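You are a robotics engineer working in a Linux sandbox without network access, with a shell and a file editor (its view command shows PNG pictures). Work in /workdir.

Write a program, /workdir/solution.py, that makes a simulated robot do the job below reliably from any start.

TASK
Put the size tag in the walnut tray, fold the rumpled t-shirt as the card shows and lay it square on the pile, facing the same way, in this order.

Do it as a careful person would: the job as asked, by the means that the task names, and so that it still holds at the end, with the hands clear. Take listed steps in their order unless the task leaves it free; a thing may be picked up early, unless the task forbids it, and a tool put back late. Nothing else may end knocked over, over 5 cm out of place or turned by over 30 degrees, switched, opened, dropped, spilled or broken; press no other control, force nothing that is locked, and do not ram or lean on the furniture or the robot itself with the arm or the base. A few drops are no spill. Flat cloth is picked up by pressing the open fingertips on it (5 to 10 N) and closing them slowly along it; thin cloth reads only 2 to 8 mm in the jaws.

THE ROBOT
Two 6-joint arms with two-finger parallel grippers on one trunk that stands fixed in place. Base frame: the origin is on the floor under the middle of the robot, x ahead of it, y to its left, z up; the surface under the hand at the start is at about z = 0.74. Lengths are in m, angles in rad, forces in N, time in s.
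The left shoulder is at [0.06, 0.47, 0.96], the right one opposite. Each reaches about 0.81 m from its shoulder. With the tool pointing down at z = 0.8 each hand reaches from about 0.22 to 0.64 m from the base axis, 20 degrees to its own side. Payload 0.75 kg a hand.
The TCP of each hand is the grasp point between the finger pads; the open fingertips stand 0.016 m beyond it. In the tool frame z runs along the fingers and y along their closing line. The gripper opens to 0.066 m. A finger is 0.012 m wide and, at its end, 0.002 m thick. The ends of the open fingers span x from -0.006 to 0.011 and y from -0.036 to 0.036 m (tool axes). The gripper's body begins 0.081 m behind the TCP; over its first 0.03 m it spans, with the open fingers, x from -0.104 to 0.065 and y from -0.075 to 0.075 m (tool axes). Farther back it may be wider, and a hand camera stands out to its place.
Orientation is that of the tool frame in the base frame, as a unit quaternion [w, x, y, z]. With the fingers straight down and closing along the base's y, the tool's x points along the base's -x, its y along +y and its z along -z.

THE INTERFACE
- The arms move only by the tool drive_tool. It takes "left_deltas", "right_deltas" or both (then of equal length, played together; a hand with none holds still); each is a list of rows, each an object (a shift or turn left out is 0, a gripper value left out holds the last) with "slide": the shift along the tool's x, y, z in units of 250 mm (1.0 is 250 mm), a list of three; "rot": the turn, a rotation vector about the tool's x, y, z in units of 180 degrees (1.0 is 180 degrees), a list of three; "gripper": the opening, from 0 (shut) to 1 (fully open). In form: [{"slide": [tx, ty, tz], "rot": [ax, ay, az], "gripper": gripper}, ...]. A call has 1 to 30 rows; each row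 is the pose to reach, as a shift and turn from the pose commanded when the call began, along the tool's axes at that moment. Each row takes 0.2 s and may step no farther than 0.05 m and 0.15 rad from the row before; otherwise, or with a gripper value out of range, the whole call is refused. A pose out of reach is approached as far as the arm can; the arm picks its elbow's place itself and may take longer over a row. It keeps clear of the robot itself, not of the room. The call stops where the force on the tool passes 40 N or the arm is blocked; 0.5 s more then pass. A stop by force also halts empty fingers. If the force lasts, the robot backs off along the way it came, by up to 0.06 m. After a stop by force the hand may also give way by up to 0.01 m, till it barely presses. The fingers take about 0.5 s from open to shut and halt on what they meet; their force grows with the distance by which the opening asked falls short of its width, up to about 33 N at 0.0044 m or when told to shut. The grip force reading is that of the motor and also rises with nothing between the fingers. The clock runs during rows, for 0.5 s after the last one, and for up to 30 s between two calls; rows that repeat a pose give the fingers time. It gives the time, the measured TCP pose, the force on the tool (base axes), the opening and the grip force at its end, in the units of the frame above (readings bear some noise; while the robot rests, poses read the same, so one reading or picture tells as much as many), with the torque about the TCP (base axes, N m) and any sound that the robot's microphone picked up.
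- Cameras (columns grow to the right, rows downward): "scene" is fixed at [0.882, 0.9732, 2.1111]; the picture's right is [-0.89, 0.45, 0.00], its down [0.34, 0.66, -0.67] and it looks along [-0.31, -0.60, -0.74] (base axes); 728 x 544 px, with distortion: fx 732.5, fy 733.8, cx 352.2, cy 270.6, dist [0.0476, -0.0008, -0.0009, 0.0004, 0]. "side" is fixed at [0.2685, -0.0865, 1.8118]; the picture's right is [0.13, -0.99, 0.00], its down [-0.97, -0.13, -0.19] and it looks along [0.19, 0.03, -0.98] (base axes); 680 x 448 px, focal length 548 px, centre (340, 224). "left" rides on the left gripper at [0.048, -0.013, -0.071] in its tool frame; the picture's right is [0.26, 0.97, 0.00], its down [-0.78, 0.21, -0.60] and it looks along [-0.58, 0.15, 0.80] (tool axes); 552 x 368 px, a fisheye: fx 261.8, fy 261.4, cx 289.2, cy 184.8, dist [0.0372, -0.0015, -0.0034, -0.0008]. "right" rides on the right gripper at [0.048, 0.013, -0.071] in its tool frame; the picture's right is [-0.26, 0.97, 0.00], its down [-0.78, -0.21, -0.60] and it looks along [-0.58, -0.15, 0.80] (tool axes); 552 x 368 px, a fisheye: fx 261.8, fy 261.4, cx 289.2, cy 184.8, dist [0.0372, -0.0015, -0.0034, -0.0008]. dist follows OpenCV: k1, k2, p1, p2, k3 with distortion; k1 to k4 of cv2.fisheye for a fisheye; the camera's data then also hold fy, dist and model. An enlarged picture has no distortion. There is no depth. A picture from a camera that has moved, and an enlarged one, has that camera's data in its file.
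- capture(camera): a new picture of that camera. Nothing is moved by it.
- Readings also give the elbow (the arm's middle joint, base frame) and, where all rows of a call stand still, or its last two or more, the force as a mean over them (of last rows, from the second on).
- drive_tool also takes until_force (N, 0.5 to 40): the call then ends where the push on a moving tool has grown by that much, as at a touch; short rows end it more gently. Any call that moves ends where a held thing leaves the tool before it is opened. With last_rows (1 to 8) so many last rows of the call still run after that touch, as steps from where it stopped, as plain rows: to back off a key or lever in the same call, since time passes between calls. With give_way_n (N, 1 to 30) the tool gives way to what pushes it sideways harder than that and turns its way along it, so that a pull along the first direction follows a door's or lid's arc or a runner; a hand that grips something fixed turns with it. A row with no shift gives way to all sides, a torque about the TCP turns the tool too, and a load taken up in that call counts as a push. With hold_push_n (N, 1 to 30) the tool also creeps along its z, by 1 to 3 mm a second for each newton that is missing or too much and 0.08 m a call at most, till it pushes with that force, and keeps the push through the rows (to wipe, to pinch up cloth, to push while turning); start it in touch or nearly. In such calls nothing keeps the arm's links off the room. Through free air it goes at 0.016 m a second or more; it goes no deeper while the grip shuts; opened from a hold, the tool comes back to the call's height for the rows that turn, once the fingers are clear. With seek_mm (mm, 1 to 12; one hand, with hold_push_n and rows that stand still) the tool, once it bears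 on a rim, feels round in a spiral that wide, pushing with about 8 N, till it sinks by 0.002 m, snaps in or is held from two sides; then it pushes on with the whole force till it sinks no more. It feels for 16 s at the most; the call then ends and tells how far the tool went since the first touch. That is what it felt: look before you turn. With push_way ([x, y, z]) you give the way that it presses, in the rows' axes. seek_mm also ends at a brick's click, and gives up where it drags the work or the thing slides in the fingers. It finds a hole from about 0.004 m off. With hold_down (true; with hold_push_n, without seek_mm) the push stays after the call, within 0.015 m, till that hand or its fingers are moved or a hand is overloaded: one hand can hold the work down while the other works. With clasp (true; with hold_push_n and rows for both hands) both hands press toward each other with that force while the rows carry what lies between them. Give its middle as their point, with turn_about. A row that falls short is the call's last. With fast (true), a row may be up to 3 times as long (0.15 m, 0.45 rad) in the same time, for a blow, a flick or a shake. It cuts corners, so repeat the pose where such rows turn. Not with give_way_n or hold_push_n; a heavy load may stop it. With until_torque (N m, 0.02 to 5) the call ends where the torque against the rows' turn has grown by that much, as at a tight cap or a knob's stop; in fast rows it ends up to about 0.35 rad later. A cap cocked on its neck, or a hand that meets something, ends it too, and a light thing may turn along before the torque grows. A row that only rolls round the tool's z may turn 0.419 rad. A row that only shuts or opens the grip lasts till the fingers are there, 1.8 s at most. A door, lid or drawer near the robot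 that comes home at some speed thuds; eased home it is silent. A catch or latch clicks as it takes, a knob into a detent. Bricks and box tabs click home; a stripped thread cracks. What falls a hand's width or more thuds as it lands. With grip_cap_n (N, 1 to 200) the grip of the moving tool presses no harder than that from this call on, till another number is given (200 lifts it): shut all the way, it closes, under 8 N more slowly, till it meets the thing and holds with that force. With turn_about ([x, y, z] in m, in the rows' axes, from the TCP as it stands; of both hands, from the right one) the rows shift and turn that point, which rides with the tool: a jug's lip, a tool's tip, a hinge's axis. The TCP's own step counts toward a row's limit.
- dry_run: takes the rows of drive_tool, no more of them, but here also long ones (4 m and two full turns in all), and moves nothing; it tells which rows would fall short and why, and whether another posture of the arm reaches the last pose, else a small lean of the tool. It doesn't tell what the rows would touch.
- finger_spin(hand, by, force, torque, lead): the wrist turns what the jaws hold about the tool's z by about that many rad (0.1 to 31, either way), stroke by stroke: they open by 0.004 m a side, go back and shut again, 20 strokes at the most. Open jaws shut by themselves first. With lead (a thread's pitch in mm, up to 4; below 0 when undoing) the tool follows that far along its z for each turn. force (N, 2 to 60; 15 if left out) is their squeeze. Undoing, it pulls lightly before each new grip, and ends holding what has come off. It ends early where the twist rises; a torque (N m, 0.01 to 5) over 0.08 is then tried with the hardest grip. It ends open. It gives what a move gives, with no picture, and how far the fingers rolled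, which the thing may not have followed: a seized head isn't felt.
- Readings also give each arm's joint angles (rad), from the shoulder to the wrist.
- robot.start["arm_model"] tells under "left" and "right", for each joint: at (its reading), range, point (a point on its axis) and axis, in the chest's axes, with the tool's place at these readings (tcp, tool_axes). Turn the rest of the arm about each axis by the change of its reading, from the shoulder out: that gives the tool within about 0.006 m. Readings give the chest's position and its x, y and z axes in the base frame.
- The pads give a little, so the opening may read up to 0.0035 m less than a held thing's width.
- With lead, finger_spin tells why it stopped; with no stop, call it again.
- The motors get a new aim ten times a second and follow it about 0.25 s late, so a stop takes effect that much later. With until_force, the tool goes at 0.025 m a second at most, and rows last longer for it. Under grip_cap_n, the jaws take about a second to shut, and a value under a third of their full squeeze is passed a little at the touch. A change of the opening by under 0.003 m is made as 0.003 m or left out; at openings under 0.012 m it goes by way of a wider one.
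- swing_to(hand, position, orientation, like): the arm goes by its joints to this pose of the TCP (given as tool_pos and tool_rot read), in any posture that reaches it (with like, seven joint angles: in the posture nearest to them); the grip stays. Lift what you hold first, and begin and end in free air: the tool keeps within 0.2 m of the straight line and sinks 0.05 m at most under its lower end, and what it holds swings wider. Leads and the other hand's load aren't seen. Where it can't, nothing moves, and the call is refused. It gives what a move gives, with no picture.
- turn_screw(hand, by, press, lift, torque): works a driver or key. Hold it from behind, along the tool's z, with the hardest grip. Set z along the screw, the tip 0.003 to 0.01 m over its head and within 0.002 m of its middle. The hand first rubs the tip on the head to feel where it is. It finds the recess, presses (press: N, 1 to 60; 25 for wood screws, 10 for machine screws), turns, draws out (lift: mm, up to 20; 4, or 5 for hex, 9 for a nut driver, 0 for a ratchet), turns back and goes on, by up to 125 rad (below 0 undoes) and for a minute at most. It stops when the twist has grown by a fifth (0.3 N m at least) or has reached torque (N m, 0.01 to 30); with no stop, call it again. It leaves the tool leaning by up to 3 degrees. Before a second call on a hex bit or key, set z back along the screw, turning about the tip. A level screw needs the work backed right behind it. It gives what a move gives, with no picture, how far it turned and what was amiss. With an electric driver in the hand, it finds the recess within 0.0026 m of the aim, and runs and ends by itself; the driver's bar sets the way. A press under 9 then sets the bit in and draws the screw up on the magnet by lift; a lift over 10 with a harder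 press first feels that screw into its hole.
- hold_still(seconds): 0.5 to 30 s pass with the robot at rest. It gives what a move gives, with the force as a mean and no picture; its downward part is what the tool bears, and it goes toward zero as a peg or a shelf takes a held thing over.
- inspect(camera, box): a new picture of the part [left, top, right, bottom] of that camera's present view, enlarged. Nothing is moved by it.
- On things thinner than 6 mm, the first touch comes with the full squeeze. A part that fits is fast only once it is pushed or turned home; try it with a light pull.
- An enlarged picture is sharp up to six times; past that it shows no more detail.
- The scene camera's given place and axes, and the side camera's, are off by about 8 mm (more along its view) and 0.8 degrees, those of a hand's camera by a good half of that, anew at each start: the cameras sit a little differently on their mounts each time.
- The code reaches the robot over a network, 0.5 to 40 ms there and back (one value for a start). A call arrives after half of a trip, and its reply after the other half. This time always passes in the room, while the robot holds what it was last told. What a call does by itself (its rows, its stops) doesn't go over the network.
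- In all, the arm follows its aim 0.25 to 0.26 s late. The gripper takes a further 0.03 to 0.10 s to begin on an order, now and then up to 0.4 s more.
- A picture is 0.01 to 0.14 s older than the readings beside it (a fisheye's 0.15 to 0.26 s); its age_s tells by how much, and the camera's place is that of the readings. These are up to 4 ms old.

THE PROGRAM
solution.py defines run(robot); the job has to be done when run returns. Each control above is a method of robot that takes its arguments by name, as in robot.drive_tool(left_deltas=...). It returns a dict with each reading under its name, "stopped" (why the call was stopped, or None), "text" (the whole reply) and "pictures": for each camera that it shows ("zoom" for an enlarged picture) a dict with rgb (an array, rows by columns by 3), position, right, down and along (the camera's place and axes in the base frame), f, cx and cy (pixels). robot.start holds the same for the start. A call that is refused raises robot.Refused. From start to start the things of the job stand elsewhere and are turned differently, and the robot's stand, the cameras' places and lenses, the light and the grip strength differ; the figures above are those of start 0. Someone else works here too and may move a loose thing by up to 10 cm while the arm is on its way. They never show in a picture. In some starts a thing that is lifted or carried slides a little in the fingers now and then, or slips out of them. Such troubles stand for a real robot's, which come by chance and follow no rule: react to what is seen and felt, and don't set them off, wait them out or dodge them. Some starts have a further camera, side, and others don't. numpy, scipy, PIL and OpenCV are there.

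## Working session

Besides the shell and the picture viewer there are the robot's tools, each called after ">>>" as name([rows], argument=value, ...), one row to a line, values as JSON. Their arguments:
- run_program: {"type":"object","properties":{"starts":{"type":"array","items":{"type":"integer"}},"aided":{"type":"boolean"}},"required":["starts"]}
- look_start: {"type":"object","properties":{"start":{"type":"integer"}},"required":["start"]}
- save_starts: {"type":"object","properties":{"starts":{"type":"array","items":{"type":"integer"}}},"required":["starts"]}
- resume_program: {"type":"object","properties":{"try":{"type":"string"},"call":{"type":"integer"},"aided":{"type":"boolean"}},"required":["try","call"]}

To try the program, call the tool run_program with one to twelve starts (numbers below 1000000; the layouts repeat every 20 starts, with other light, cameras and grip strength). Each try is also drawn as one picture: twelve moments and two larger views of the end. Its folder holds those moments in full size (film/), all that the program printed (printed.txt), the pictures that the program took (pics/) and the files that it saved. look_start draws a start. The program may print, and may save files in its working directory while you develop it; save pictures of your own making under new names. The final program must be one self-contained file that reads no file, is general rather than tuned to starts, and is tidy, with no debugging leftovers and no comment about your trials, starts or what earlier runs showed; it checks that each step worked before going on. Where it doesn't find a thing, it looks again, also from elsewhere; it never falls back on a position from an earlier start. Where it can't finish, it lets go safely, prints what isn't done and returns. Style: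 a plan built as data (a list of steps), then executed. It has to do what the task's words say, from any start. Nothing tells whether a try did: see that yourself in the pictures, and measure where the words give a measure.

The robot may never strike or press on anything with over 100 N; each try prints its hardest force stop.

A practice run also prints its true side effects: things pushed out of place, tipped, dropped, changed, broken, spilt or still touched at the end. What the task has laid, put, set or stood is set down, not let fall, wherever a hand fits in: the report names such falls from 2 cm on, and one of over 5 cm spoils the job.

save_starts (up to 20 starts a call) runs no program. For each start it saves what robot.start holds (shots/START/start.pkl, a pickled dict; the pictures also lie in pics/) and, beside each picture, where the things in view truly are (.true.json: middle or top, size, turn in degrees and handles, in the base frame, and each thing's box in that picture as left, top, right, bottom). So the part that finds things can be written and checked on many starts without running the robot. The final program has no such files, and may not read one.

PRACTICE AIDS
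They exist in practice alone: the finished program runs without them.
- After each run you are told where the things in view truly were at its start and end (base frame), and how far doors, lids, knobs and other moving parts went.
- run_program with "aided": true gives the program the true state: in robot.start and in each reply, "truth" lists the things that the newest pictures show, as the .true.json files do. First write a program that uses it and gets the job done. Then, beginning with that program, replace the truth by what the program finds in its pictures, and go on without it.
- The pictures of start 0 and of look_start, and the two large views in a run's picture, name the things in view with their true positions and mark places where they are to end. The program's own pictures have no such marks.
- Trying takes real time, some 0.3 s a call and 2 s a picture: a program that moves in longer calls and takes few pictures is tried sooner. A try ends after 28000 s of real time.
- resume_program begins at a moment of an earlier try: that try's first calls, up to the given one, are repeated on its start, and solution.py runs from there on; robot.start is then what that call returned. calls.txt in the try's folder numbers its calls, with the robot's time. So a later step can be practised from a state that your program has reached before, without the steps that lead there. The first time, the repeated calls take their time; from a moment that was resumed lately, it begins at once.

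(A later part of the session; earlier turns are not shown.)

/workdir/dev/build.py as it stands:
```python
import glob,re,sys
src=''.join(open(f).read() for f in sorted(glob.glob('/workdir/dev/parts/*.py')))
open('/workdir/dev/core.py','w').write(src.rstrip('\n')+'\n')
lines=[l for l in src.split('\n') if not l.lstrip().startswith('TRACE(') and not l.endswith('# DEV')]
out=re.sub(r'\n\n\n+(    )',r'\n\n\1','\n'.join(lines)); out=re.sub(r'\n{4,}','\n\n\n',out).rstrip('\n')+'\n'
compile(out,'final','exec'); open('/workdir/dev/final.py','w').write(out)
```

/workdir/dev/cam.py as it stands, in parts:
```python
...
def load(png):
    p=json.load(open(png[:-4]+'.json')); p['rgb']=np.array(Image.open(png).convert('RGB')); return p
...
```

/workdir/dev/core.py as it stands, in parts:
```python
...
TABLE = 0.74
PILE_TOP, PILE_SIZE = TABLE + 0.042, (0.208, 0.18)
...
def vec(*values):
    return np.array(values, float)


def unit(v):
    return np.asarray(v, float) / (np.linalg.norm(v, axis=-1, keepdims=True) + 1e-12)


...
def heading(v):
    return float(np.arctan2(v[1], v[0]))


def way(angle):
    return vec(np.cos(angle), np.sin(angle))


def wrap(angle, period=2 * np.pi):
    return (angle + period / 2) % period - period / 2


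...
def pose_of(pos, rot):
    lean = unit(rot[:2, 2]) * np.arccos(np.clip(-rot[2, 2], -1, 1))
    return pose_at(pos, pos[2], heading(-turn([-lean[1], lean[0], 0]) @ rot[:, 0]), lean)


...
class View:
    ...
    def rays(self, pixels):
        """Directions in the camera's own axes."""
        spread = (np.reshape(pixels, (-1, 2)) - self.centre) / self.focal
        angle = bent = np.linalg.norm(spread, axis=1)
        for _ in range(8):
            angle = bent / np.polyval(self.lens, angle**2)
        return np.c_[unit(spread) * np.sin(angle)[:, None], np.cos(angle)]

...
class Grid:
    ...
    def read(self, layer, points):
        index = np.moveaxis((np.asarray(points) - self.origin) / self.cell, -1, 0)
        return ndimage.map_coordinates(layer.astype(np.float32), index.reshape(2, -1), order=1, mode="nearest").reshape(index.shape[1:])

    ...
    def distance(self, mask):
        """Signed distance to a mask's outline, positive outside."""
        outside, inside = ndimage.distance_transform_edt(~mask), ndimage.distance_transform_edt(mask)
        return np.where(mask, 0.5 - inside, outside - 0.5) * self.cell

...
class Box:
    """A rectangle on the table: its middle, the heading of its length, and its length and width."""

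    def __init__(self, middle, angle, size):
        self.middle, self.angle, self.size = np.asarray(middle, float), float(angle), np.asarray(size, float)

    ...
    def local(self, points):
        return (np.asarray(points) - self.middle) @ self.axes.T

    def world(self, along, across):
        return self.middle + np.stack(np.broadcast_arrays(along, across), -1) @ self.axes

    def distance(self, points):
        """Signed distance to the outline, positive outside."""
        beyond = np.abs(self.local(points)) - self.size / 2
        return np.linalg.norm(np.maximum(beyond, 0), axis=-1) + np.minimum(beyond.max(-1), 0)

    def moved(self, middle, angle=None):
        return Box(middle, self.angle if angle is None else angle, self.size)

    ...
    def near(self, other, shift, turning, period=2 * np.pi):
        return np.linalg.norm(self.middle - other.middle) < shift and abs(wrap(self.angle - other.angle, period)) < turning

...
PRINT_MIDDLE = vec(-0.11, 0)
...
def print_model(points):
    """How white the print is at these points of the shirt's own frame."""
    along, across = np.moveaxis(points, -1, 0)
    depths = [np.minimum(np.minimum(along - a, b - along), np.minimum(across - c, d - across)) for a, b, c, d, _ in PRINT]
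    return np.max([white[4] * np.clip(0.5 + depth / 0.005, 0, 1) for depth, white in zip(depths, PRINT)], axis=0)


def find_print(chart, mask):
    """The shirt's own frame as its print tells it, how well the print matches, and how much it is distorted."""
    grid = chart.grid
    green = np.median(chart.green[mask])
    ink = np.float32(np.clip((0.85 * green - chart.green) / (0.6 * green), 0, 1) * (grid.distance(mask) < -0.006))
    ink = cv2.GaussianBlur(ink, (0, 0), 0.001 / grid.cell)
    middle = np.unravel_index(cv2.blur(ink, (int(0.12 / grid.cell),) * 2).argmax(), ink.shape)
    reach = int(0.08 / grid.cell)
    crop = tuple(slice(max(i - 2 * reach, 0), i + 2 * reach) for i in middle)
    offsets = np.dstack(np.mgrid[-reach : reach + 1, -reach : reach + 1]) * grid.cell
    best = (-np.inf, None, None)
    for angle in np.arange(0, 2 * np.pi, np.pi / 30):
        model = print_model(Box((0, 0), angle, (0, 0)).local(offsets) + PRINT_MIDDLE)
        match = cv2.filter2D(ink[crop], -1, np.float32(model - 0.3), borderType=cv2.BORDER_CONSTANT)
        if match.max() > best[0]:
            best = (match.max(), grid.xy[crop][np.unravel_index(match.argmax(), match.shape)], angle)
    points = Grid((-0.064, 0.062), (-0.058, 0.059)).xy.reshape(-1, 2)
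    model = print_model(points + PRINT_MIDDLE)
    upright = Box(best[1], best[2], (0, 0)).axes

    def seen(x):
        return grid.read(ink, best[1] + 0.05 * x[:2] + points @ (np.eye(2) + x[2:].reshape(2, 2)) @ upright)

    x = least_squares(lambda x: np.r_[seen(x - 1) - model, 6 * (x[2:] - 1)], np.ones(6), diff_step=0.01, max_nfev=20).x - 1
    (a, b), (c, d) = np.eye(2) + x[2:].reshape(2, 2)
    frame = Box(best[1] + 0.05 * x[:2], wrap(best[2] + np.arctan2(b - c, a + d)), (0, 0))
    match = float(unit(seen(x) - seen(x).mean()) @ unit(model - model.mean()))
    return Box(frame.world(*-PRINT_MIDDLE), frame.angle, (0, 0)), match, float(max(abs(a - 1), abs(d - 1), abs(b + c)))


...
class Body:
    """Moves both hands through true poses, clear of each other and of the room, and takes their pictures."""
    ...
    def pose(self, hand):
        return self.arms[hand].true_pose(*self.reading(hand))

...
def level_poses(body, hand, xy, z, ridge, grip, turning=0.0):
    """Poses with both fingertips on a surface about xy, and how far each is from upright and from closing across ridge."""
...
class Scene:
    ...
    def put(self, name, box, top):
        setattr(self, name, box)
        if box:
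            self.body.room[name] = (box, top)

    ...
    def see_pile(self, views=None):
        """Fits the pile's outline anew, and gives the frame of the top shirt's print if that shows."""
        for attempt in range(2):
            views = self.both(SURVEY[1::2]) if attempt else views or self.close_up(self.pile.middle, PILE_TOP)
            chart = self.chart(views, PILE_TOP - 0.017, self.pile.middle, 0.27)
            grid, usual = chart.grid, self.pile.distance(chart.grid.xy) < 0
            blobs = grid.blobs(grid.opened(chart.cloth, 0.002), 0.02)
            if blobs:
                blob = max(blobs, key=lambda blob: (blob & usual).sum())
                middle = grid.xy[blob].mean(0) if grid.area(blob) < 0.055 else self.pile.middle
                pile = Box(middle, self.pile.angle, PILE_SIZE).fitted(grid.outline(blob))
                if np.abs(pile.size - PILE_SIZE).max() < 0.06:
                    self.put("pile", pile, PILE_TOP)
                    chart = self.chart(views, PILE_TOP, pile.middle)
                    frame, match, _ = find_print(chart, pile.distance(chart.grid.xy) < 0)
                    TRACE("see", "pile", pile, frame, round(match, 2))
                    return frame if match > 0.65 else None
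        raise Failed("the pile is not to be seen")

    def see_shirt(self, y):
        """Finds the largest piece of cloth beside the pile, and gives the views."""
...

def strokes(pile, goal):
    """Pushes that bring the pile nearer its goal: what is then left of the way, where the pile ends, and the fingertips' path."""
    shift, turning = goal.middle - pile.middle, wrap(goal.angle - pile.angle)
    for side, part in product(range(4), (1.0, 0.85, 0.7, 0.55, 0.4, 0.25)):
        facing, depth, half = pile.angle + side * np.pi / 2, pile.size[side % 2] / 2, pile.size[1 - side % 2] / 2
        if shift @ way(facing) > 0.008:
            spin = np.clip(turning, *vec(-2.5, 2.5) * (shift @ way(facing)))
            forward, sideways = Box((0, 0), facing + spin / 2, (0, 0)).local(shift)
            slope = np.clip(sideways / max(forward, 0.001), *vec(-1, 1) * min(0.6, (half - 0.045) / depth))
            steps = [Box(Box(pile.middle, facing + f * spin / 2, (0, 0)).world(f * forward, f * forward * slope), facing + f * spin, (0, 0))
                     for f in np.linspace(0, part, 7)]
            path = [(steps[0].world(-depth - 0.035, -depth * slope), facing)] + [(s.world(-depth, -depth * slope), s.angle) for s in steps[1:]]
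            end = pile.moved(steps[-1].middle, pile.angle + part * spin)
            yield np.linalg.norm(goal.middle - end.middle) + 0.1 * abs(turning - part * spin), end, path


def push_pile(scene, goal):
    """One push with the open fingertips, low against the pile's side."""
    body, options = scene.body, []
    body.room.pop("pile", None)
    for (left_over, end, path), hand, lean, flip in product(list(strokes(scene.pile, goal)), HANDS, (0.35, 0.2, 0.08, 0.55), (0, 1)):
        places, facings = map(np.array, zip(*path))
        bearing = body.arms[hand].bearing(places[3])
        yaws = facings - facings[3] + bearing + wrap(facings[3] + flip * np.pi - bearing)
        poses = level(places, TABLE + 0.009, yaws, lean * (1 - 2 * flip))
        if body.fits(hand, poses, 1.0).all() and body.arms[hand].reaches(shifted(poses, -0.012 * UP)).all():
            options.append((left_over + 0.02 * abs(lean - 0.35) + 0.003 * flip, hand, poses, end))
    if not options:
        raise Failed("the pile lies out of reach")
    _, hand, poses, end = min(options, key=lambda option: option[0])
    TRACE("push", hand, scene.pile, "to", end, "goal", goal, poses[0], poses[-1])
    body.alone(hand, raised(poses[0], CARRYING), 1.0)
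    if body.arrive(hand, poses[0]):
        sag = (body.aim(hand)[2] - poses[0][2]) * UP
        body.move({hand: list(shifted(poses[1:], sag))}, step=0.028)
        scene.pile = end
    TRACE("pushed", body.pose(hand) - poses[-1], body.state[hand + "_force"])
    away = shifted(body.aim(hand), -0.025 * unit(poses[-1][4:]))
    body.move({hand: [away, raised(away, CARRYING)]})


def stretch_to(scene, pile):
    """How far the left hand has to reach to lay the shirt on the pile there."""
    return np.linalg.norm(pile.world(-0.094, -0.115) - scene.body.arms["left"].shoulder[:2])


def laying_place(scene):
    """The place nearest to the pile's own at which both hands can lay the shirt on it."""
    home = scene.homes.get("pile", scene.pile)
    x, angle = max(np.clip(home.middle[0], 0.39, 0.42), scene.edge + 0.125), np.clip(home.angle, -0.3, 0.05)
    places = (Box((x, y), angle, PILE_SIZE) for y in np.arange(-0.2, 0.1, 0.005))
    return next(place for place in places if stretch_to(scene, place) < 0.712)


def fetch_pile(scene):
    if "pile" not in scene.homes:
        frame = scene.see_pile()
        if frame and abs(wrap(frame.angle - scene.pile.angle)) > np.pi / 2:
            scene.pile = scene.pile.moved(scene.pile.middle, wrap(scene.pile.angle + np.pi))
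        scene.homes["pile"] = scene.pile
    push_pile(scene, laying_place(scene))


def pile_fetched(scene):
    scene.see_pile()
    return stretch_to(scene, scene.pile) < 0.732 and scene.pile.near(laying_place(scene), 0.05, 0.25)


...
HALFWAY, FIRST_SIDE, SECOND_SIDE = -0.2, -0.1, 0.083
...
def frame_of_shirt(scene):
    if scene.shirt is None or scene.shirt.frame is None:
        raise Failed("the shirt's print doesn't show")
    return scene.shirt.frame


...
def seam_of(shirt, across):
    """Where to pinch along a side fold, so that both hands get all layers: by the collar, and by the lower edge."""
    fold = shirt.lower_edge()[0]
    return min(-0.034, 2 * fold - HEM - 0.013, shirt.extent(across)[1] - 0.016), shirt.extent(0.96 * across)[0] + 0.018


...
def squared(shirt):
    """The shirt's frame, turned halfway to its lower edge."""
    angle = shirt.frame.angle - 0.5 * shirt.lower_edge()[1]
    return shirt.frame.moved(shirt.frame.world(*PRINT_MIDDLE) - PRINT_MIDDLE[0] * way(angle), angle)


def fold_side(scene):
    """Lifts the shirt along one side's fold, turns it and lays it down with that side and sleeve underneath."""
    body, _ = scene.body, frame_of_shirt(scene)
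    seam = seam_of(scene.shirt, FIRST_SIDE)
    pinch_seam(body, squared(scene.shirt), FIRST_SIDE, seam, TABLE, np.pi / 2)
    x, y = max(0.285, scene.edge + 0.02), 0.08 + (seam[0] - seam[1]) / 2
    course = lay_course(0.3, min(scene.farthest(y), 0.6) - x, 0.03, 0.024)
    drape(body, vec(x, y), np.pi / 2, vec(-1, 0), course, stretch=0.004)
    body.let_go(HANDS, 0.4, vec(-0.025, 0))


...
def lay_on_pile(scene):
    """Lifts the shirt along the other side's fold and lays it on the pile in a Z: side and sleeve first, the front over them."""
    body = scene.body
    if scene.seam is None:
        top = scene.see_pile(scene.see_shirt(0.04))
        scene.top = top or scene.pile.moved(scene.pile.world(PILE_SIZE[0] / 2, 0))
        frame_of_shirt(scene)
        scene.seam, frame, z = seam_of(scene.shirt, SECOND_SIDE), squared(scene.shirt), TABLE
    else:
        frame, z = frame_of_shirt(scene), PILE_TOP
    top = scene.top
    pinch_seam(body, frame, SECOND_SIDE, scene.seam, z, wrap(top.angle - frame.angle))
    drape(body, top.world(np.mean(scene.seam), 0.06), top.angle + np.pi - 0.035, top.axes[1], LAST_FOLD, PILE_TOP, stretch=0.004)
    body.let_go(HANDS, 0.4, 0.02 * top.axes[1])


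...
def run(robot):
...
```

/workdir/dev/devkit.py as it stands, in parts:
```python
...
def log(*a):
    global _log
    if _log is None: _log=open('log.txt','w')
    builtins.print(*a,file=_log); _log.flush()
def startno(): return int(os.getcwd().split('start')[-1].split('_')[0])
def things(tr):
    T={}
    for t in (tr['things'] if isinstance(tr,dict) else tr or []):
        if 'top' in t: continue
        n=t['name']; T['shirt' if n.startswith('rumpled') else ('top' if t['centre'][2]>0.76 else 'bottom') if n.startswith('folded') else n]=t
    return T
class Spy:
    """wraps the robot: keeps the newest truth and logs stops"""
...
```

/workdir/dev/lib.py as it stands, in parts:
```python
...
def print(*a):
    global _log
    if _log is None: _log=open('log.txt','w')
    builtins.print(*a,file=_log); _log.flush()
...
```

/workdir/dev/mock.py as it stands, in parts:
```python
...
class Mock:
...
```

```bash
cd /workdir/dev; df -h /workdir /tmp | cat; du -sh /workdir/runs; cat > bench.py <<'E'
"""dev wrapper: runs core.run with logging, saved views and (when aided) truth beside the estimates"""
import os, pickle, time, copy, traceback, builtins, numpy as np, cv2
import core as C
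from devkit import log, Spy, startno
class S: step='start'; n=0; r=None; scene=None
def short(t):
    if t is None: return None
    if 'own_corners' in t: return f"own {t['own_corners']} neck {t['neck']} top {t['top_z']} corners {t['corners']}"
    return f"{t['centre']} yaw {t['yaw']} tilt {t.get('tilt')}"
def pack(v):
    w=copy.copy(v); w.rgb=cv2.imencode('.jpg',v.rgb,[cv2.IMWRITE_JPEG_QUALITY,96,cv2.IMWRITE_JPEG_SAMPLING_FACTOR,cv2.IMWRITE_JPEG_SAMPLING_FACTOR_444])[1]; return w
def trace(*a):
    T=S.r.T
    if a[0]=='views':
        if a[1]:
            S.n+=1; S.last=f'v{S.n:02d}_{S.step}'
            if S.step=='survey': S.pending=(S.last,a[1])
            else: pickle.dump(([pack(v) for v in a[1]],dict(T)),open(S.last+'.pkl','wb'))
        return
    if a[0]=='survey': pickle.dump(([pack(v) for v in S.pending[1]],dict(T)),open(S.pending[0]+'.pkl','wb'))
    if a[0]=='step': S.step=a[1]
    if a[0]=='see':
        names={'tag':['size tag'],'hover':['size tag'],'tray':['walnut tray','size tag'],'pile':['top','bottom'],'shirt':['shirt'],'laid':['shirt','top']}[a[1]]
        log(*a,S.last,'| truth',*[short(T.get(n)) for n in names]); return
    log(*a)
def bench(robot,setup=None):
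    T0=time.time(); S.r=Spy(robot); C.TRACE=trace; C.print=lambda *a:(log('PRINT',*a),builtins.print(*a))
    try:
        if setup: setup(startno())
        C.run(S.r)
    except Exception: log('CRASH',traceback.format_exc()); builtins.print('CRASH')
    log('real',round(time.time()-T0))
E
cat > world.py <<'E'
"""kinematic stand-in with a drawn table: checks reach, row limits and the flow of the plan in every layout"""
import sys,os,pickle,json,glob,numpy as np,cv2,time
sys.path.insert(0,'/workdir/dev')
import core as C, bench as Bn, devkit
from mock import Mock,Refused
from core import Box,vec,way
EDGE={0:.198,1:.243,2:.192,3:.17,4:.297,5:.21,6:.177,7:.198,8:.195,9:.297,10:.297,11:.183,12:.249,13:.204,14:.25,15:.2,16:.21,17:.24,18:.18,19:.297}
HALF=np.array([(-.415,0),(-.415,.155),(-.17,.155),(-.175,.185),(-.09,.235),(-.025,.13),(-.003,.068),(.0135,.054),(0,0)])
HEAP=np.array([(-.104,.057),(-.06,.0),(-.06,-.05),(-.027,-.114),(.02,-.07),(.08,-.03),(.09,.04),(.05,.1),(-.03,.075)])
def inpoly(P,xy):
    o=P.min(0)-0.01; m=np.zeros((np.ceil((P.max(0)+0.01-o)/0.001)).astype(int),np.uint8); cv2.fillPoly(m,[np.int32((P-o)[:,::-1]/0.001)],1)
    i=((xy-o)/0.001+0.5).astype(int); ok=(i>=0).all(-1)&(i<m.shape).all(-1); r=np.zeros(len(xy),bool); r[ok]=m[i[ok,0],i[ok,1]]>0; return r
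class World(Mock):
    def __init__(s,k):
        Mock.__init__(s,'022_start13'); T={}
        for f in glob.glob(f'/workdir/shots/{k%20}/pics/*.true.json'):
            T.update(devkit.things(json.load(open(f))))
        g=lambda n,o,size:Box(T[n]['centre'][:2],np.radians(T[n]['yaw']+o),size)
        s.tag=g('size tag',0,C.TAG_SIZE); s.pile=g('top',90,C.PILE_SIZE); s.tray=g('walnut tray',0,(.13,.13)) if 'walnut tray' in T else Box((.55,.4),0.2,(.13,.13))
        s.heap=vec(*T['shirt']['centre'][:2]); s.edge=EDGE[k%20]; s.shirt=None; s.held={}; s.rays={}; s.home=(s.pile,s.tray)
        c=[t for n,t in T.items() if n.startswith('foldin')]; s.card=Box(c[0]['centre'][:2],np.radians(c[0]['yaw']+90),(0.16,0.43)) if c else Box((s.edge+0.58,0),0,(0.16,0.43))
    def state(s):
        d=Mock.state(s)
        for h in C.HANDS: p=s.pose[h][0].copy(); p[2]=max(p[2],0.757 if not hasattr(s,'pile') or s.pile.distance(p[:2])>-0.005 else 0.799); d[h+'_tool_pos']=p
        return d
    def hand(s,h): p=C.pose_of(*s.pose[h]); return Box(p[:2]+0.016*p[4:],p[3],(0,0)),p[2]
    def drive_tool(s,**k):
        before={h:s.hand(h) for h in C.HANDS}; g0=dict(s.g); Mock.drive_tool(s,**k)
        follow=lambda B,a,b:B.moved(b.world(*a.local(B.middle)),B.angle+C.wrap(b.angle-a.angle))
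        for h in C.HANDS:
            (a,za),(b,zb)=before[h],s.hand(h); what=s.held.get(h)
            if what in('tag','tray'): s.tag=follow(s.tag,a,b)
            if what=='tray': s.tray=follow(s.tray,a,b)
            if s.g[h]>0.06 and za<0.775 and zb<0.775 and Bn.S.step in('fetch','pile'):
                a=a.moved(a.middle+max(s.pile.distance(a.middle),0)*1.1*C.unit(b.middle-a.middle)); on=s.shirt and s.shirt[1]=='lay'
                if on: s.shirt=(follow(s.shirt[0],a,b),'lay')
                s.pile=follow(s.pile,a,b)
            if s.g[h]<0.004 and not what and zb<0.82: s.held[h]='tag' if s.tag.distance(b.middle)<-0.008 else 'tray' if abs(s.tray.distance(b.middle)+0.004)<0.012 else 'cloth'
            elif s.g[h]>0.004 and what and s.g[h]!=g0[h]:
                del s.held[h]
                if what=='cloth' and h=='right':
                    L=s.hand('left')[0].middle; m=(L+b.middle)/2; ang=C.heading(L-b.middle); st=Bn.S.step
                    if st=='spread': s.shirt=(Box(m-(0.345 if m[0]>0.5 else -0.02)*way(0),np.pi+0.15,(0,0)),st)
                    if st=='hem': s.shirt=(Box(m-0.2*way(0),np.pi,(0,0)),st)
                    if st=='side': s.shirt=(Box(b.middle+[0.07,-0.04],-np.pi/2,(0,0)),st)
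                    if st=='lay': F=Box(m,ang-np.pi+0.035,(0,0)); s.shirt=(F.moved(F.world(0.11,-0.06)),st)
            if h in s.held: s.g[h]={'tag':0.038,'tray':0.006,'cloth':0.005}[s.held[h]]
        return s.state()
    def capture(s,camera):
        v=[v for v in s.V if v.hand==camera][0]; p,R=s.state()[camera+'_tool_pos'],s.pose[camera][1]; ax=v.mount_axes@R.T; pos=p+R@v.mount_place; F=s.field[camera]
        if camera not in s.rays: s.rays[camera]=v.rays(np.argwhere(F)[:,::-1])
        d=s.rays[camera]@ax; d[:,2]=np.minimum(d[:,2],-0.05); hit=lambda z:pos[:2]+d[:,:2]*((z-pos[2])/d[:,2])[:,None]
        col=np.zeros((len(d),3)); col[:]=(180,165,135); xy=hit(0.74); col[xy[:,0]<s.edge]=(85,85,85); col[s.card.distance(xy)<0]=(190,190,190); G=(55,110,70)
        def pr(F,xy): m=np.nonzero(np.abs(xy-F.middle).max(1)<0.2)[0]; w=C.print_model(F.local(xy[m]))[:,None]; col[m]=col[m]*(1-w)+w*vec(230,225,200)
        def shirt(z):
            F,st=s.shirt; H=HALF.copy(); H[:,0]=np.maximum(H[:,0],-0.35 if st=='spread' else -0.205); P=np.r_[H,H[::-1]*[1,-1]]; P[:,1]=np.clip(P[:,1],-0.095 if st in('side','lay') else -1,0.095 if st=='lay' else 1)
            xy=hit(z); col[inpoly(F.world(*P.T),xy)]=G; pr(F,xy)
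        if s.shirt is None: col[inpoly(HEAP+s.heap,hit(0.745))]=G
        elif s.shirt[1]!='lay': shirt(0.745)
        col[s.tray.distance(hit(0.758))<0]=(95,68,55); col[s.pile.distance(hit(0.765))<0]=G; pr(s.pile.moved(s.pile.world(0.104,0)),hit(0.782))
        if s.shirt and s.shirt[1]=='lay': shirt(0.794)
        col[s.tag.distance(hit(0.8 if s.pile.distance(s.tag.middle)<0 else 0.76))<0]=(205,172,125)
        rgb=v.rgb.copy(); rgb[F]=col
        return {'pictures':{camera:dict(rgb=rgb,position=pos,right=ax[0],down=ax[1],along=ax[2],f=v.focal[0],fy=v.focal[1],cx=v.centre[0],cy=v.centre[1],dist=v.lens[3::-1])}}
if __name__=='__main__':
    import builtins
    for k in map(int,sys.argv[1:]):
        d=f'/tmp/world_start{k}'; os.makedirs(d,exist_ok=True); os.chdir(d); w=World(k); devkit._log=None; Bn.S.n=0
        C.calibrate=lambda *a:None; cf=C.clear_field; C.clear_field=lambda V:w.field[V[0].hand]; t=time.time(); Bn.bench(w); C.clear_field=cf
        L=open('log.txt').read().split('\n'); print(k,'t',round(w.t),'cpu',round(time.time()-t),' '.join(l.split()[1]+('' if 'True' in l else '!') for l in L if l.startswith('result')),'| off',(1000*(w.pile.middle-w.home[0].middle)).round(),(1000*(w.tray.middle-w.home[1].middle)).round())
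        if any('CRASH' in l for l in L): print('\n'.join(L[-9:]))
E
python3 world.py 0; cut -c1-230 /tmp/world_start0/log.txt | grep -v '^press\|^poses\|^tag score' | head -120
```

```text
Filesystem      Size  Used Avail Use% Mounted on
/dev/vda        252G  5.9G   76G   8% /
/dev/vda        252G  5.9G   76G   8% /
3.8G	/workdir/runs
Trying to fold the other side in and lay the shirt square on the pile: the cloth lies out of reach.
The job is done.
0 t 246 cpu 50 survey pass stow clear spread hem side fetch lay! lay pile! pile tray park | off [-15.  14.] [-0. -0.]
step survey 0
survey 0.19800000000000006 0.6 Box([0.7979 0.0001], 0.1, [0.2   0.436]) Box([ 0.501  -0.4109], -156.1, [0.206 0.178]) Box([0.371 0.249], 16.0, [0.127 0.127]) Box([ 0.477 -0.417], -60.0, [0.09 0.04])
result survey True
step pass 15.5
spot Box([ 0.28 -0.12], 90.0, [0.09 0.04])
see hover Box([ 0.475 -0.417], -60.0, [0.09 0.04]) v01_survey | truth None
took right 0.038 [-0.  0. -0. -0.  0. -0.]
put right 0.038 [ 0. -0.  0. -0.  0.  0.] [0, 0, 0]
see tag Box([ 0.278 -0.12 ], -90.0, [0.09 0.04]) v02_pass | truth None
result pass True
step stow 36.0
see hover Box([ 0.278 -0.122], -90.0, [0.09 0.04]) v02_pass | truth None
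took left 0.038 [-0.  0. -0.  0.  0.  0.]
put left 0.038 [-0.  0.  0.  0. -0.  0.] [0, 0, 0]
see tray Box([0.3709 0.2489], 16.0, [0.13 0.13]) v03_stow | truth None None
see tag Box([0.371 0.251], -75.0, [0.09 0.04]) v03_stow | truth None
result stow True
step clear 54.1
took tray 0.006 [-0.  0. -0.  0.  0. -0.]
put tray 0.006 [-0.  0. -0. -0.  0. -0.] [0, 0, 0]
see tray Box([0.3801 0.3955], 16.0, [0.13 0.13]) v04_clear | truth None None
result clear True
step spread 68.2
see shirt Shirt(0.00 0.00 None None) v05_spread | truth None
corners {'left': (array([0.2742, 0.0908]), -0.32619432216645716), 'right': (array([ 0.338 , -0.0612]), 1.401765035768648)}
pinch 80.1 {'left': (0.005, array([ 0.   , -0.   ,  0.001])), 'right': (0.005, array([-0., -0., -0.]))}
draped True [0.005, 0.005] {'left': array([-0.  ,  0.  , -0.  , -0.  ,  0.42, -0.18]), 'right': array([-0.  , -0.  , -0.  , -0.  ,  0.42,  0.18])}
see shirt Shirt(0.97 0.04 Box([0.3166 0.0001], -171.4, [0. 0.]) (array([-0.3497, -0.0005,  0.0013]), [-7, 1, -7, -14, -21])) v06_spread | truth None
result spread True
step hem 93.5
pinch 99.0 {'left': (0.005, array([0.   , 0.   , 0.001])), 'right': (0.005, array([-0.    , -0.    ,  0.0004]))}
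draped True [0.005, 0.005] {'left': array([-0.,  0., -0., -0., -0.,  0.]), 'right': array([-0.,  0.,  0., -0., -0., -0.])}
see shirt Shirt(0.97 0.04 Box([ 0.3199 -0.0002], -179.9, [0. 0.]) (array([-0.2047,  0.0079,  0.0005]), [-8, 0, -7, -13, -21])) v07_hem | truth None
result hem True
step side 110.4
seam -0.1 (-0.034, np.float64(-0.18699999999999975))
pinch 117.7 {'left': (0.005, array([0.   , 0.   , 0.001])), 'right': (0.005, array([ 0.    , -0.    ,  0.0001]))}
draped True [0.005, 0.005] {'left': array([-0.  ,  0.  , -0.  ,  0.  , -0.  , -0.06]), 'right': array([ 0.  ,  0.  , -0.  , -0.  ,  0.  ,  0.06])}
see shirt Shirt(0.97 0.04 Box([0.3551 0.0329], -90.0, [0. 0.]) (array([-0.2053, -0.0007,  0.0013]), [-12, 1, -7, -14, -21])) v08_side | truth None
result side True
step fetch 138.8
see pile Box([ 0.501 -0.411], -156.0, [0.206 0.178]) Box([ 0.5962 -0.3686], 24.0, [0. 0.]) 0.97 v09_fetch | truth None None
push right Box([ 0.501 -0.411], 24.0, [0.206 0.178]) to Box([ 0.42  -0.065], 2.9, [0.206 0.178]) goal Box([ 0.42  -0.065], 2.9, [0.208 0.18 ]) [ 0.5533 -0.5296  0.7661  1.9898 -0.1424  0.3197] [ 0.4243 -0.1595  0.7661  1.6208 -0.0
pushed [-0.  0. -0.  0.  0. -0.] [0, 0, 0]
see pile Box([ 0.4172 -0.0664], 2.5, [0.206 0.18 ]) Box([ 0.5209 -0.0623], 2.8, [0. 0.]) 0.97 v10_fetch | truth None None
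result fetch True
step lay 161.9
see shirt Shirt(0.97 0.04 Box([0.3551 0.0329], -90.0, [0. 0.]) (array([-0.2048,  0.0059,  0.0015]), [-13, -1, -7, -15, -21])) v11_lay | truth None
see pile Box([ 0.4167 -0.0666], 2.8, [0.207 0.18 ]) Box([ 0.5209 -0.0624], 2.8, [0. 0.]) 0.97 v11_lay | truth None None
seam 0.083 (-0.034, np.float64(-0.18599999999999975))
PRINT Trying to fold the other side in and lay the shirt square on the pile: the cloth lies out of reach.
see laid Shirt(0.97 0.10 Box([0.3509 0.0312], -90.0, [0. 0.]) (array([-0.5,  0. ,  0. ]), [-32, -12, -20, -28, -36])) [-0.0499  0.2115] -92.7864829186698 0.1881423895241119 v12_lay | truth None None
result lay False
step lay 169.5
seam 0.083 (-0.034, np.float64(-0.18599999999999975))
pinch 176.6 {'left': (0.005, array([-0.   ,  0.   , -0.014])), 'right': (0.005, array([-0.   , -0.   , -0.014]))}
draped True [0.005, 0.005] {'left': array([-0.    ,  0.    , -0.    , -0.    ,  0.42  ,  0.0056]), 'right': array([-0.    , -0.    , -0.    ,  0.    , -0.06  ,  0.3544])}
see laid Shirt(0.97 0.04 Box([ 0.5258 -0.0553], 4.8, [0. 0.]) narrow) [0.0053 0.0028] 2.076802054993672 0.020673902696506444 v13_lay | truth None None
result lay True
step pile 195.5
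push left Box([ 0.4167 -0.0666], 2.8, [0.207 0.18 ]) to Box([ 0.4349 -0.2073], 11.3, [0.207 0.18 ]) goal Box([ 0.501 -0.411], 24.0, [0.206 0.178]) [ 0.4097  0.0664  0.7658 -1.5226  0.0265 -0.5494] [ 0.4152 -0.1111  0.7658 -1.3743 
pushed [-0.  0. -0. -0. -0.  0.] [0, 0, 0]
see pile Box([ 0.4447 -0.1997], 13.1, [0.23  0.206]) Box([ 0.541  -0.1765], 13.2, [0. 0.]) 0.97 v14_pile | truth None None
result pile False
step pile 209.6
push right Box([ 0.4447 -0.1997], 13.1, [0.23  0.206]) to Box([ 0.501 -0.411], 24.0, [0.23  0.206]) goal Box([ 0.501 -0.411], 24.0, [0.206 0.178]) [ 0.4186 -0.0583  0.7661 -1.342   0.0794 -0.3409] [ 0.4628 -0.3091  0.7661 -1.1518 
pushed [ 0.  0.  0.  0. -0.  0.] [0, 0, 0]
see pile Box([ 0.4926 -0.391 ], 23.6, [0.229 0.205]) Box([ 0.5844 -0.3496], 24.2, [0. 0.]) 0.97 v15_pile | truth None None
result pile True
step tray 224.3
see tray Box([0.38   0.3954], 16.0, [0.13 0.13]) v16_tray | truth None None
took tray 0.006 [-0.  0.  0. -0.  0.  0.]
put tray 0.006 [-0.  0.  0. -0. -0. -0.] [0, 0, 0]
see tray Box([0.3709 0.2489], 16.1, [0.13 0.13]) v17_tray | truth None None
result tray True
step park 243.8
result park True
PRINT The job is done.
real 50
```

```bash
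cd /workdir/dev; cat > t_r.py <<'E'
import numpy as np, core as C
from core import *
from mock import Mock
np.set_printoptions(precision=2,suppress=True,linewidth=200)
b=C.Body(Mock('022_start13'))
for pile in (None,0.0,0.025,0.04):
  b.room.pop('pile',None)
  if pile is not None: b.room['pile']=(Box((0.42,pile-0.09),0,PILE_SIZE),PILE_TOP)
  print('pile edge',pile)
  for x in (0.40,0.44,0.47,0.5):
    row=[]
    for y in (0.04,0.06,0.08,0.10,0.12,0.14):
        P,c=level_poses(b,'right',vec(x,y),TABLE,np.pi/2,0.72,np.pi/2)
        row.append('  --------- ' if len(c)==0 else ' %5.2f/%5.2f'%(P[c.argmin()][3],P[c.argmin()][4:]@way(P[c.argmin()][3])))
    print(x,*row)
E
python3 t_r.py; grep -A0 '^poses' /workdir/runs/022_start31/log.txt | cut -c1-260
```

```text
pile edge None
0.4   1.58/ 0.16   1.60/ 0.24   1.52/ 0.32   1.53/ 0.44   1.55/ 0.60   1.56/ 0.84
0.44   1.53/ 0.28   1.55/ 0.40   1.57/ 0.56   1.58/ 0.76   1.40/ 0.76   1.21/ 0.84
0.47   1.49/ 0.44   1.51/ 0.56   1.53/ 0.76   1.35/ 0.76   1.16/ 0.84   --------- 
0.5   1.46/ 0.60   1.48/ 0.84   1.30/ 0.80   1.11/ 0.84   ---------    --------- 
pile edge 0.0
0.4   1.58/ 0.16   1.60/ 0.24   1.52/ 0.32   1.53/ 0.44   1.55/ 0.60   1.56/ 0.84
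0.44   1.53/ 0.28   1.55/ 0.40   1.37/ 0.44   1.18/ 0.52   1.30/ 0.68   1.21/ 0.84
0.47   ---------    1.21/ 0.44   0.83/ 0.52   0.95/ 0.64   1.16/ 0.84   --------- 
0.5   ---------    ---------    0.60/ 0.72   0.81/ 0.80   ---------    --------- 
pile edge 0.025
0.4   ---------    1.60/ 0.24   1.52/ 0.32   1.53/ 0.44   1.25/ 0.48   1.36/ 0.64
0.44   ---------    ---------    1.37/ 0.44   0.68/ 0.56   0.80/ 0.64   1.11/ 0.80
0.47   ---------    ---------    ---------    0.55/ 0.76   0.76/ 0.84   --------- 
0.5   ---------    ---------    ---------    ---------    ---------    --------- 
pile edge 0.04
0.4   ---------    ---------    1.52/ 0.32   1.53/ 0.44   0.95/ 0.48   0.96/ 0.60
0.44   ---------    ---------    ---------    ---------    0.60/ 0.76   0.81/ 0.84
0.47   ---------    ---------    ---------    ---------    ---------    --------- 
0.5   ---------    ---------    ---------    ---------    ---------    --------- 
poses {'left': array([0.3624, 0.2163, 0.756 , 1.302 , 0.    , 0.    ]), 'right': array([0.3303, 0.0499, 0.7566, 1.0914, 0.0553, 0.1065])}
--
poses {'left': array([ 0.5343,  0.144 ,  0.756 , -1.6022, -0.    , -0.    ]), 'right': array([ 0.5374, -0.1166,  0.7562,  1.538 ,  0.0013,  0.04  ])}
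--
poses {'left': array([0.4557, 0.1443, 0.756 , 0.0113, 0.    , 0.    ]), 'right': array([0.2956, 0.1319, 0.7569, 0.3888, 0.4812, 0.1971])}
--
poses {'left': array([ 0.4311,  0.1968,  0.7571, -1.5451,  0.0103, -0.3999]), 'right': array([0.4364, 0.0337, 0.7571, 1.5336, 0.0119, 0.3198])}
--
poses {'left': array([0.3055, 0.0902, 0.7567, 0.1198, 0.556 , 0.0669]), 'right': array([0.457 , 0.104 , 0.756 , 0.7627, 0.5205, 0.4974])}
```

```bash
cd /workdir/dev; cat > ed.py <<'E'
import glob
def path(f): return glob.glob(f'/workdir/dev/parts/{f}*')[0] if f[0].isdigit() else f
def sub(f,a,b):
    f=path(f); s=open(f).read(); assert s.count(a)>=1,(f,a); open(f,'w').write(s.replace(a,b,1))
def between(f,a,b,new):
    f=path(f); s=open(f).read(); i=s.index(a); j=s.index(b,i+1) if b else len(s); open(f,'w').write(s[:i]+new+s[j:])
E
python3 - <<'E'
from ed import *
between('60','def strokes','def push_pile','''def strokes(pile, goal):
    """Pushes that bring the pile nearer its goal: what is then left of the way, where the pile ends, and the fingertips' path."""
    shift, turning = goal.middle - pile.middle, wrap(goal.angle - pile.angle)
    for side, part in product(range(4), (1.0, 0.85, 0.7, 0.55, 0.4, 0.25)):
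        facing, depth, margin = pile.angle + side * np.pi / 2, PILE_SIZE[side % 2] / 2, PILE_SIZE[1 - side % 2] / 2 - 0.045
        spin = np.clip(turning, *vec(-4.5, 4.5) * abs(shift @ way(facing)))
        forward, sideways = Box((0, 0), facing + spin / 2).local(shift)
        if forward < 0.008:
            continue
        lever = 0.005 * np.clip(spin / forward, -4.5, 4.5)  # a push beside the middle turns the pile
        slope = np.clip(np.clip(sideways / forward, -0.6, 0.6), *(vec(-margin, margin) - lever) / depth)
        stages = [Box(Box(pile.middle, facing + f * spin / 2).world(f * forward, f * forward * slope), facing + f * spin) for f in np.linspace(0, part, 7)]
        path = [(stage.world(-depth - 0.04 * (stage is stages[0]), -depth * slope - lever), stage.angle) for stage in stages]
        end = pile.moved(stages[-1].middle, pile.angle + part * spin)
        yield np.linalg.norm(goal.middle - end.middle) + 0.1 * abs(turning - part * spin), end, path


''')
between('60','def laying_place','def fetch_pile','''def laying_place(scene):
    """Where both hands can lay the shirt on the pile, as far as may be from the shirt."""
    places = (Box((max(0.405, scene.edge + 0.125), y), -0.3, PILE_SIZE) for y in np.arange(-0.2, 0.1, 0.002))
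    return next(place for place in places if stretch_to(scene, place) < 0.708)


''')
sub('60','scene.pile.near(laying_place(scene), 0.05, 0.25)','scene.pile.near(laying_place(scene), 0.035, 0.22)')
sub('35','def __init__(self, middle, angle, size):','def __init__(self, middle, angle, size=(0, 0)):')
import re
for f in ('36','35'):
    s=open(path(f)).read(); s=s.replace(', (0, 0))',')'); open(path(f),'w').write(s)
sub('55','self.put("pile", pile, PILE_TOP)','self.put("pile", Box(pile.middle, pile.angle, PILE_SIZE), PILE_TOP)')
sub('70','0.08 + (seam[0]','0.065 + (seam[0]')
between('70','    if scene.seam is None:','    top = scene.top','''    if scene.seam and scene.pile.distance(frame_of_shirt(scene).world(*PRINT_MIDDLE)) < 0:
        frame, z = scene.shirt.frame, PILE_TOP
    else:
        scene.top = scene.see_pile(scene.see_shirt(0.03)) or Box(scene.pile.world(PILE_SIZE[0] / 2, 0), scene.pile.angle)
        frame_of_shirt(scene)
        scene.seam, frame, z = seam_of(scene.shirt, SECOND_SIDE), squared(scene.shirt), TABLE
''')
E
python3 build.py; grep -n "(0, 0)" parts/36* parts/35*; (python3 world.py 0 1 2 3 4 5 6 7 8 9 > /tmp/w1.txt &  python3 world.py 10 11 12 13 14 15 16 17 18 19 > /tmp/w2.txt; wait); cat /tmp/w1.txt /tmp/w2.txt
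```

```text
parts/36_shirt.py:27:    ink = cv2.GaussianBlur(ink, (0, 0), 0.001 / grid.cell)
parts/36_shirt.py:34:        model = print_model(Box((0, 0), angle).local(offsets) + PRINT_MIDDLE)
parts/35_find.py:7:    def __init__(self, middle, angle, size=(0, 0)):
parts/35_find.py:94:        distance = Box((0, 0), angle, TAG_SIZE).distance(offsets)
Still running in the background as job /tmp/bash_jobs.1000/9e9640bb95f5 (pid 9056).Traceback (most recent call last):
  File "/workdir/dev/world.py", line 68, in <module>
    d=f'/tmp/world_start{k}'; os.makedirs(d,exist_ok=True); os.chdir(d); w=World(k); devkit._log=None; Bn.S.n=0
                                                                           ~~~~~^^^
  File "/workdir/dev/world.py", line 19, in __init__
    s.tag=g('size tag',0,C.TAG_SIZE); s.pile=g('top',90,C.PILE_SIZE); s.tray=g('walnut tray',0,(.13,.13)) if 'walnut tray' in T else Box((.55,.4),0.2,(.13,.13))
                                             ~^^^^^^^^^^^^^^^^^^^^^^
  File "/workdir/dev/world.py", line 18, in <lambda>
    g=lambda n,o,size:Box(T[n]['centre'][:2],np.radians(T[n]['yaw']+o),size)
                          ~^^^
KeyError: 'top'
```

```bash
cd /workdir/dev; sed -i "s/s.pile=g('top',90,C.PILE_SIZE);/s.pile=g('top',90,C.PILE_SIZE) if 'top' in T else Box(s.tag.middle+[0.024,-0.005],s.tag.angle+1.5,C.PILE_SIZE);/" world.py; export OMP_NUM_THREADS=1 OPENBLAS_NUM_THREADS=1; nohup python3 -u world.py 10 11 12 13 14 15 16 17 18 19 > /tmp/w2.txt 2>&1 &
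sleep 400; cat /tmp/w1.txt /tmp/w2.txt
```

```text
Trying to put the pile back in its place: the pile lies out of reach.
Trying to put the pile back in its place: the pile lies out of reach.
Trying to put the pile back in its place: the pile lies out of reach.
Trying to put the pile back in its place: the pile lies out of reach.
Trying to put the pile back in its place: the pile lies out of reach.
Not done: put the pile back in its place.
0 t 248 cpu 56 survey pass stow clear spread hem side fetch lay pile! pile! pile! pile! pile! pile! tray park | off [-21. 271.] [-0. -0.]
Trying to put the pile back in its place: the pile lies out of reach.
Trying to put the pile back in its place: the pile lies out of reach.
Trying to put the pile back in its place: the pile lies out of reach.
Trying to put the pile back in its place: the pile lies out of reach.
Trying to put the pile back in its place: the pile lies out of reach.
Not done: put the pile back in its place.
1 t 214 cpu 59 survey pass stow clear spread hem side fetch lay pile! pile! pile! pile! pile! pile! tray park | off [ 26. 134.] [0. 0.]
The job is done.
2 t 206 cpu 58 survey pass stow clear spread hem side fetch lay pile! pile tray park | off [1. 4.] [0. 0.]
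Trying to put the pile back in its place: the pile lies out of reach.
Trying to put the pile back in its place: the pile lies out of reach.
Trying to put the pile back in its place: the pile lies out of reach.
Trying to put the pile back in its place: the pile lies out of reach.
Trying to put the pile back in its place: the pile lies out of reach.
Not done: put the pile back in its place.
3 t 237 cpu 56 survey pass stow clear spread hem side fetch lay pile! pile! pile! pile! pile! pile! tray park | off [ 38. 115.] [-0.  0.]
Trying to bring the pile within reach of both hands: the pile lies out of reach.
Trying to bring the pile within reach of both hands: the pile lies out of reach.
Trying to bring the pile within reach of both hands: the pile lies out of reach.
Trying to put the pile back in its place: the pile lies out of reach.
Trying to put the pile back in its place: the pile lies out of reach.
Trying to put the pile back in its place: the pile lies out of reach.
Trying to put the pile back in its place: the pile lies out of reach.
Trying to put the pile back in its place: the pile lies out of reach.
Not done: bring the pile within reach of both hands; put the pile back in its place.
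4 t 255 cpu 64 survey pass stow clear spread hem side fetch! fetch! fetch! fetch! lay pile! pile! pile! pile! pile! pile! tray park | off [ 30. 159.] [0. 0.]
Trying to put the pile back in its place: the pile lies out of reach.
Trying to put the pile back in its place: the pile lies out of reach.
Trying to put the pile back in its place: the pile lies out of reach.
Trying to put the pile back in its place: the pile lies out of reach.
Trying to put the pile back in its place: the pile lies out of reach.
Not done: put the pile back in its place.
5 t 237 cpu 60 survey pass stow clear spread hem side fetch lay pile! pile! pile! pile! pile! pile! tray park | off [ 75. 236.] [-0.  0.]
Trying to put the pile back in its place: the pile lies out of reach.
Trying to put the pile back in its place: the pile lies out of reach.
Trying to put the pile back in its place: the pile lies out of reach.
Trying to put the pile back in its place: the pile lies out of reach.
Trying to put the pile back in its place: the pile lies out of reach.
Not done: put the pile back in its place.
6 t 240 cpu 62 survey pass stow clear spread hem side fetch lay pile! pile! pile! pile! pile! pile! tray park | off [ 48. 237.] [-0. -0.]
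Trying to put the pile back in its place: the pile lies out of reach.
Trying to put the pile back in its place: the pile lies out of reach.
Trying to put the pile back in its place: the pile lies out of reach.
Trying to put the pile back in its place: the pile lies out of reach.
Trying to put the pile back in its place: the pile lies out of reach.
Not done: put the pile back in its place.
7 t 246 cpu 57 survey pass stow clear spread hem side fetch lay pile! pile! pile! pile! pile! pile! tray park | off [-28. 261.] [ 0. -0.]
Trying to bring the pile within reach of both hands: the pile lies out of reach.
Trying to bring the pile within reach of both hands: the pile lies out of reach.
Trying to bring the pile within reach of both hands: the pile lies out of reach.
Trying to put the pile back in its place: the pile lies out of reach.
Trying to put the pile back in its place: the pile lies out of reach.
Trying to put the pile back in its place: the pile lies out of reach.
Trying to put the pile back in its place: the pile lies out of reach.
Trying to put the pile back in its place: the pile lies out of reach.
Not done: bring the pile within reach of both hands; put the pile back in its place.
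8 t 250 cpu 54 survey pass stow clear spread hem side fetch! fetch! fetch! fetch! lay pile! pile! pile! pile! pile! pile! tray park | off [ 25. 169.] [0. 0.]
Trying to bring the pile within reach of both hands: the pile lies out of reach.
Trying to bring the pile within reach of both hands: the pile lies out of reach.
Trying to bring the pile within reach of both hands: the pile lies out of reach.
Trying to put the pile back in its place: the pile lies out of reach.
Trying to put the pile back in its place: the pile lies out of reach.
Trying to put the pile back in its place: the pile lies out of reach.
Trying to put the pile back in its place: the pile lies out of reach.
Trying to put the pile back in its place: the pile lies out of reach.
Not done: bring the pile within reach of both hands; put the pile back in its place.
9 t 225 cpu 50 survey pass stow clear spread hem side fetch! fetch! fetch! fetch! lay pile! pile! pile! pile! pile! pile! tray park | off [ 63. 193.] [0. 0.]
Trying to bring the pile within reach of both hands: the pile lies out of reach.
Trying to bring the pile within reach of both hands: the pile lies out of reach.
Trying to bring the pile within reach of both hands: the pile lies out of reach.
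Trying to put the pile back in its place: the pile lies out of reach.
Trying to put the pile back in its place: the pile lies out of reach.
Trying to put the pile back in its place: the pile lies out of reach.
Trying to put the pile back in its place: the pile lies out of reach.
Trying to put the pile back in its place: the pile lies out of reach.
Not done: bring the pile within reach of both hands; put the pile back in its place.
10 t 255 cpu 57 survey pass stow clear spread hem side fetch! fetch! fetch! fetch! lay pile! pile! pile! pile! pile! pile! tray park | off [ 41. 175.] [-0.  0.]
Trying to put the pile back in its place: the pile lies out of reach.
Trying to put the pile back in its place: the pile lies out of reach.
Trying to put the pile back in its place: the pile lies out of reach.
Trying to put the pile back in its place: the pile lies out of reach.
Not done: put the pile back in its place.
11 t 223 cpu 47 survey pass stow clear spread hem side fetch lay pile! pile! pile! pile! pile! pile! tray park | off [ 83. 175.] [0. 0.]
The job is done.
12 t 234 cpu 44 survey pass stow clear spread hem side fetch lay pile! pile tray park | off [-12.   1.] [ 0. -0.]
The job is done.
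13 t 236 cpu 43 survey pass stow clear spread hem side fetch lay pile! pile tray park | off [-6.  2.] [-0. -0.]
Trying to bring the pile within reach of both hands: the pile lies out of reach.
Trying to bring the pile within reach of both hands: the pile lies out of reach.
Trying to bring the pile within reach of both hands: the pile lies out of reach.
Trying to put the pile back in its place: the pile lies out of reach.
Trying to put the pile back in its place: the pile lies out of reach.
Trying to put the pile back in its place: the pile lies out of reach.
Trying to put the pile back in its place: the pile lies out of reach.
Trying to put the pile back in its place: the pile lies out of reach.
Not done: bring the pile within reach of both hands; put the pile back in its place.
14 t 253 cpu 55 survey pass stow clear spread hem side fetch! fetch! fetch! fetch! lay pile! pile! pile! pile! pile! pile! tray park | off [ 20. 117.] [-0. -0.]
Trying to put the pile back in its place: the pile lies out of reach.
Trying to put the pile back in its place: the pile lies out of reach.
Trying to put the pile back in its place: the pile lies out of reach.
Trying to put the pile back in its place: the pile lies out of reach.
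Trying to put the pile back in its place: the pile lies out of reach.
Not done: put the pile back in its place.
15 t 237 cpu 60 survey pass stow clear spread hem side fetch lay pile! pile! pile! pile! pile! pile! tray park | off [ 46. 130.] [-0. -0.]
Trying to put the pile back in its place: the pile lies out of reach.
Trying to put the pile back in its place: the pile lies out of reach.
Trying to put the pile back in its place: the pile lies out of reach.
Trying to put the pile back in its place: the pile lies out of reach.
Trying to put the pile back in its place: the pile lies out of reach.
Not done: put the pile back in its place.
16 t 248 cpu 57 survey pass stow clear spread hem side fetch lay pile! pile! pile! pile! pile! pile! tray park | off [ 49. 398.] [-0. -0.]
```

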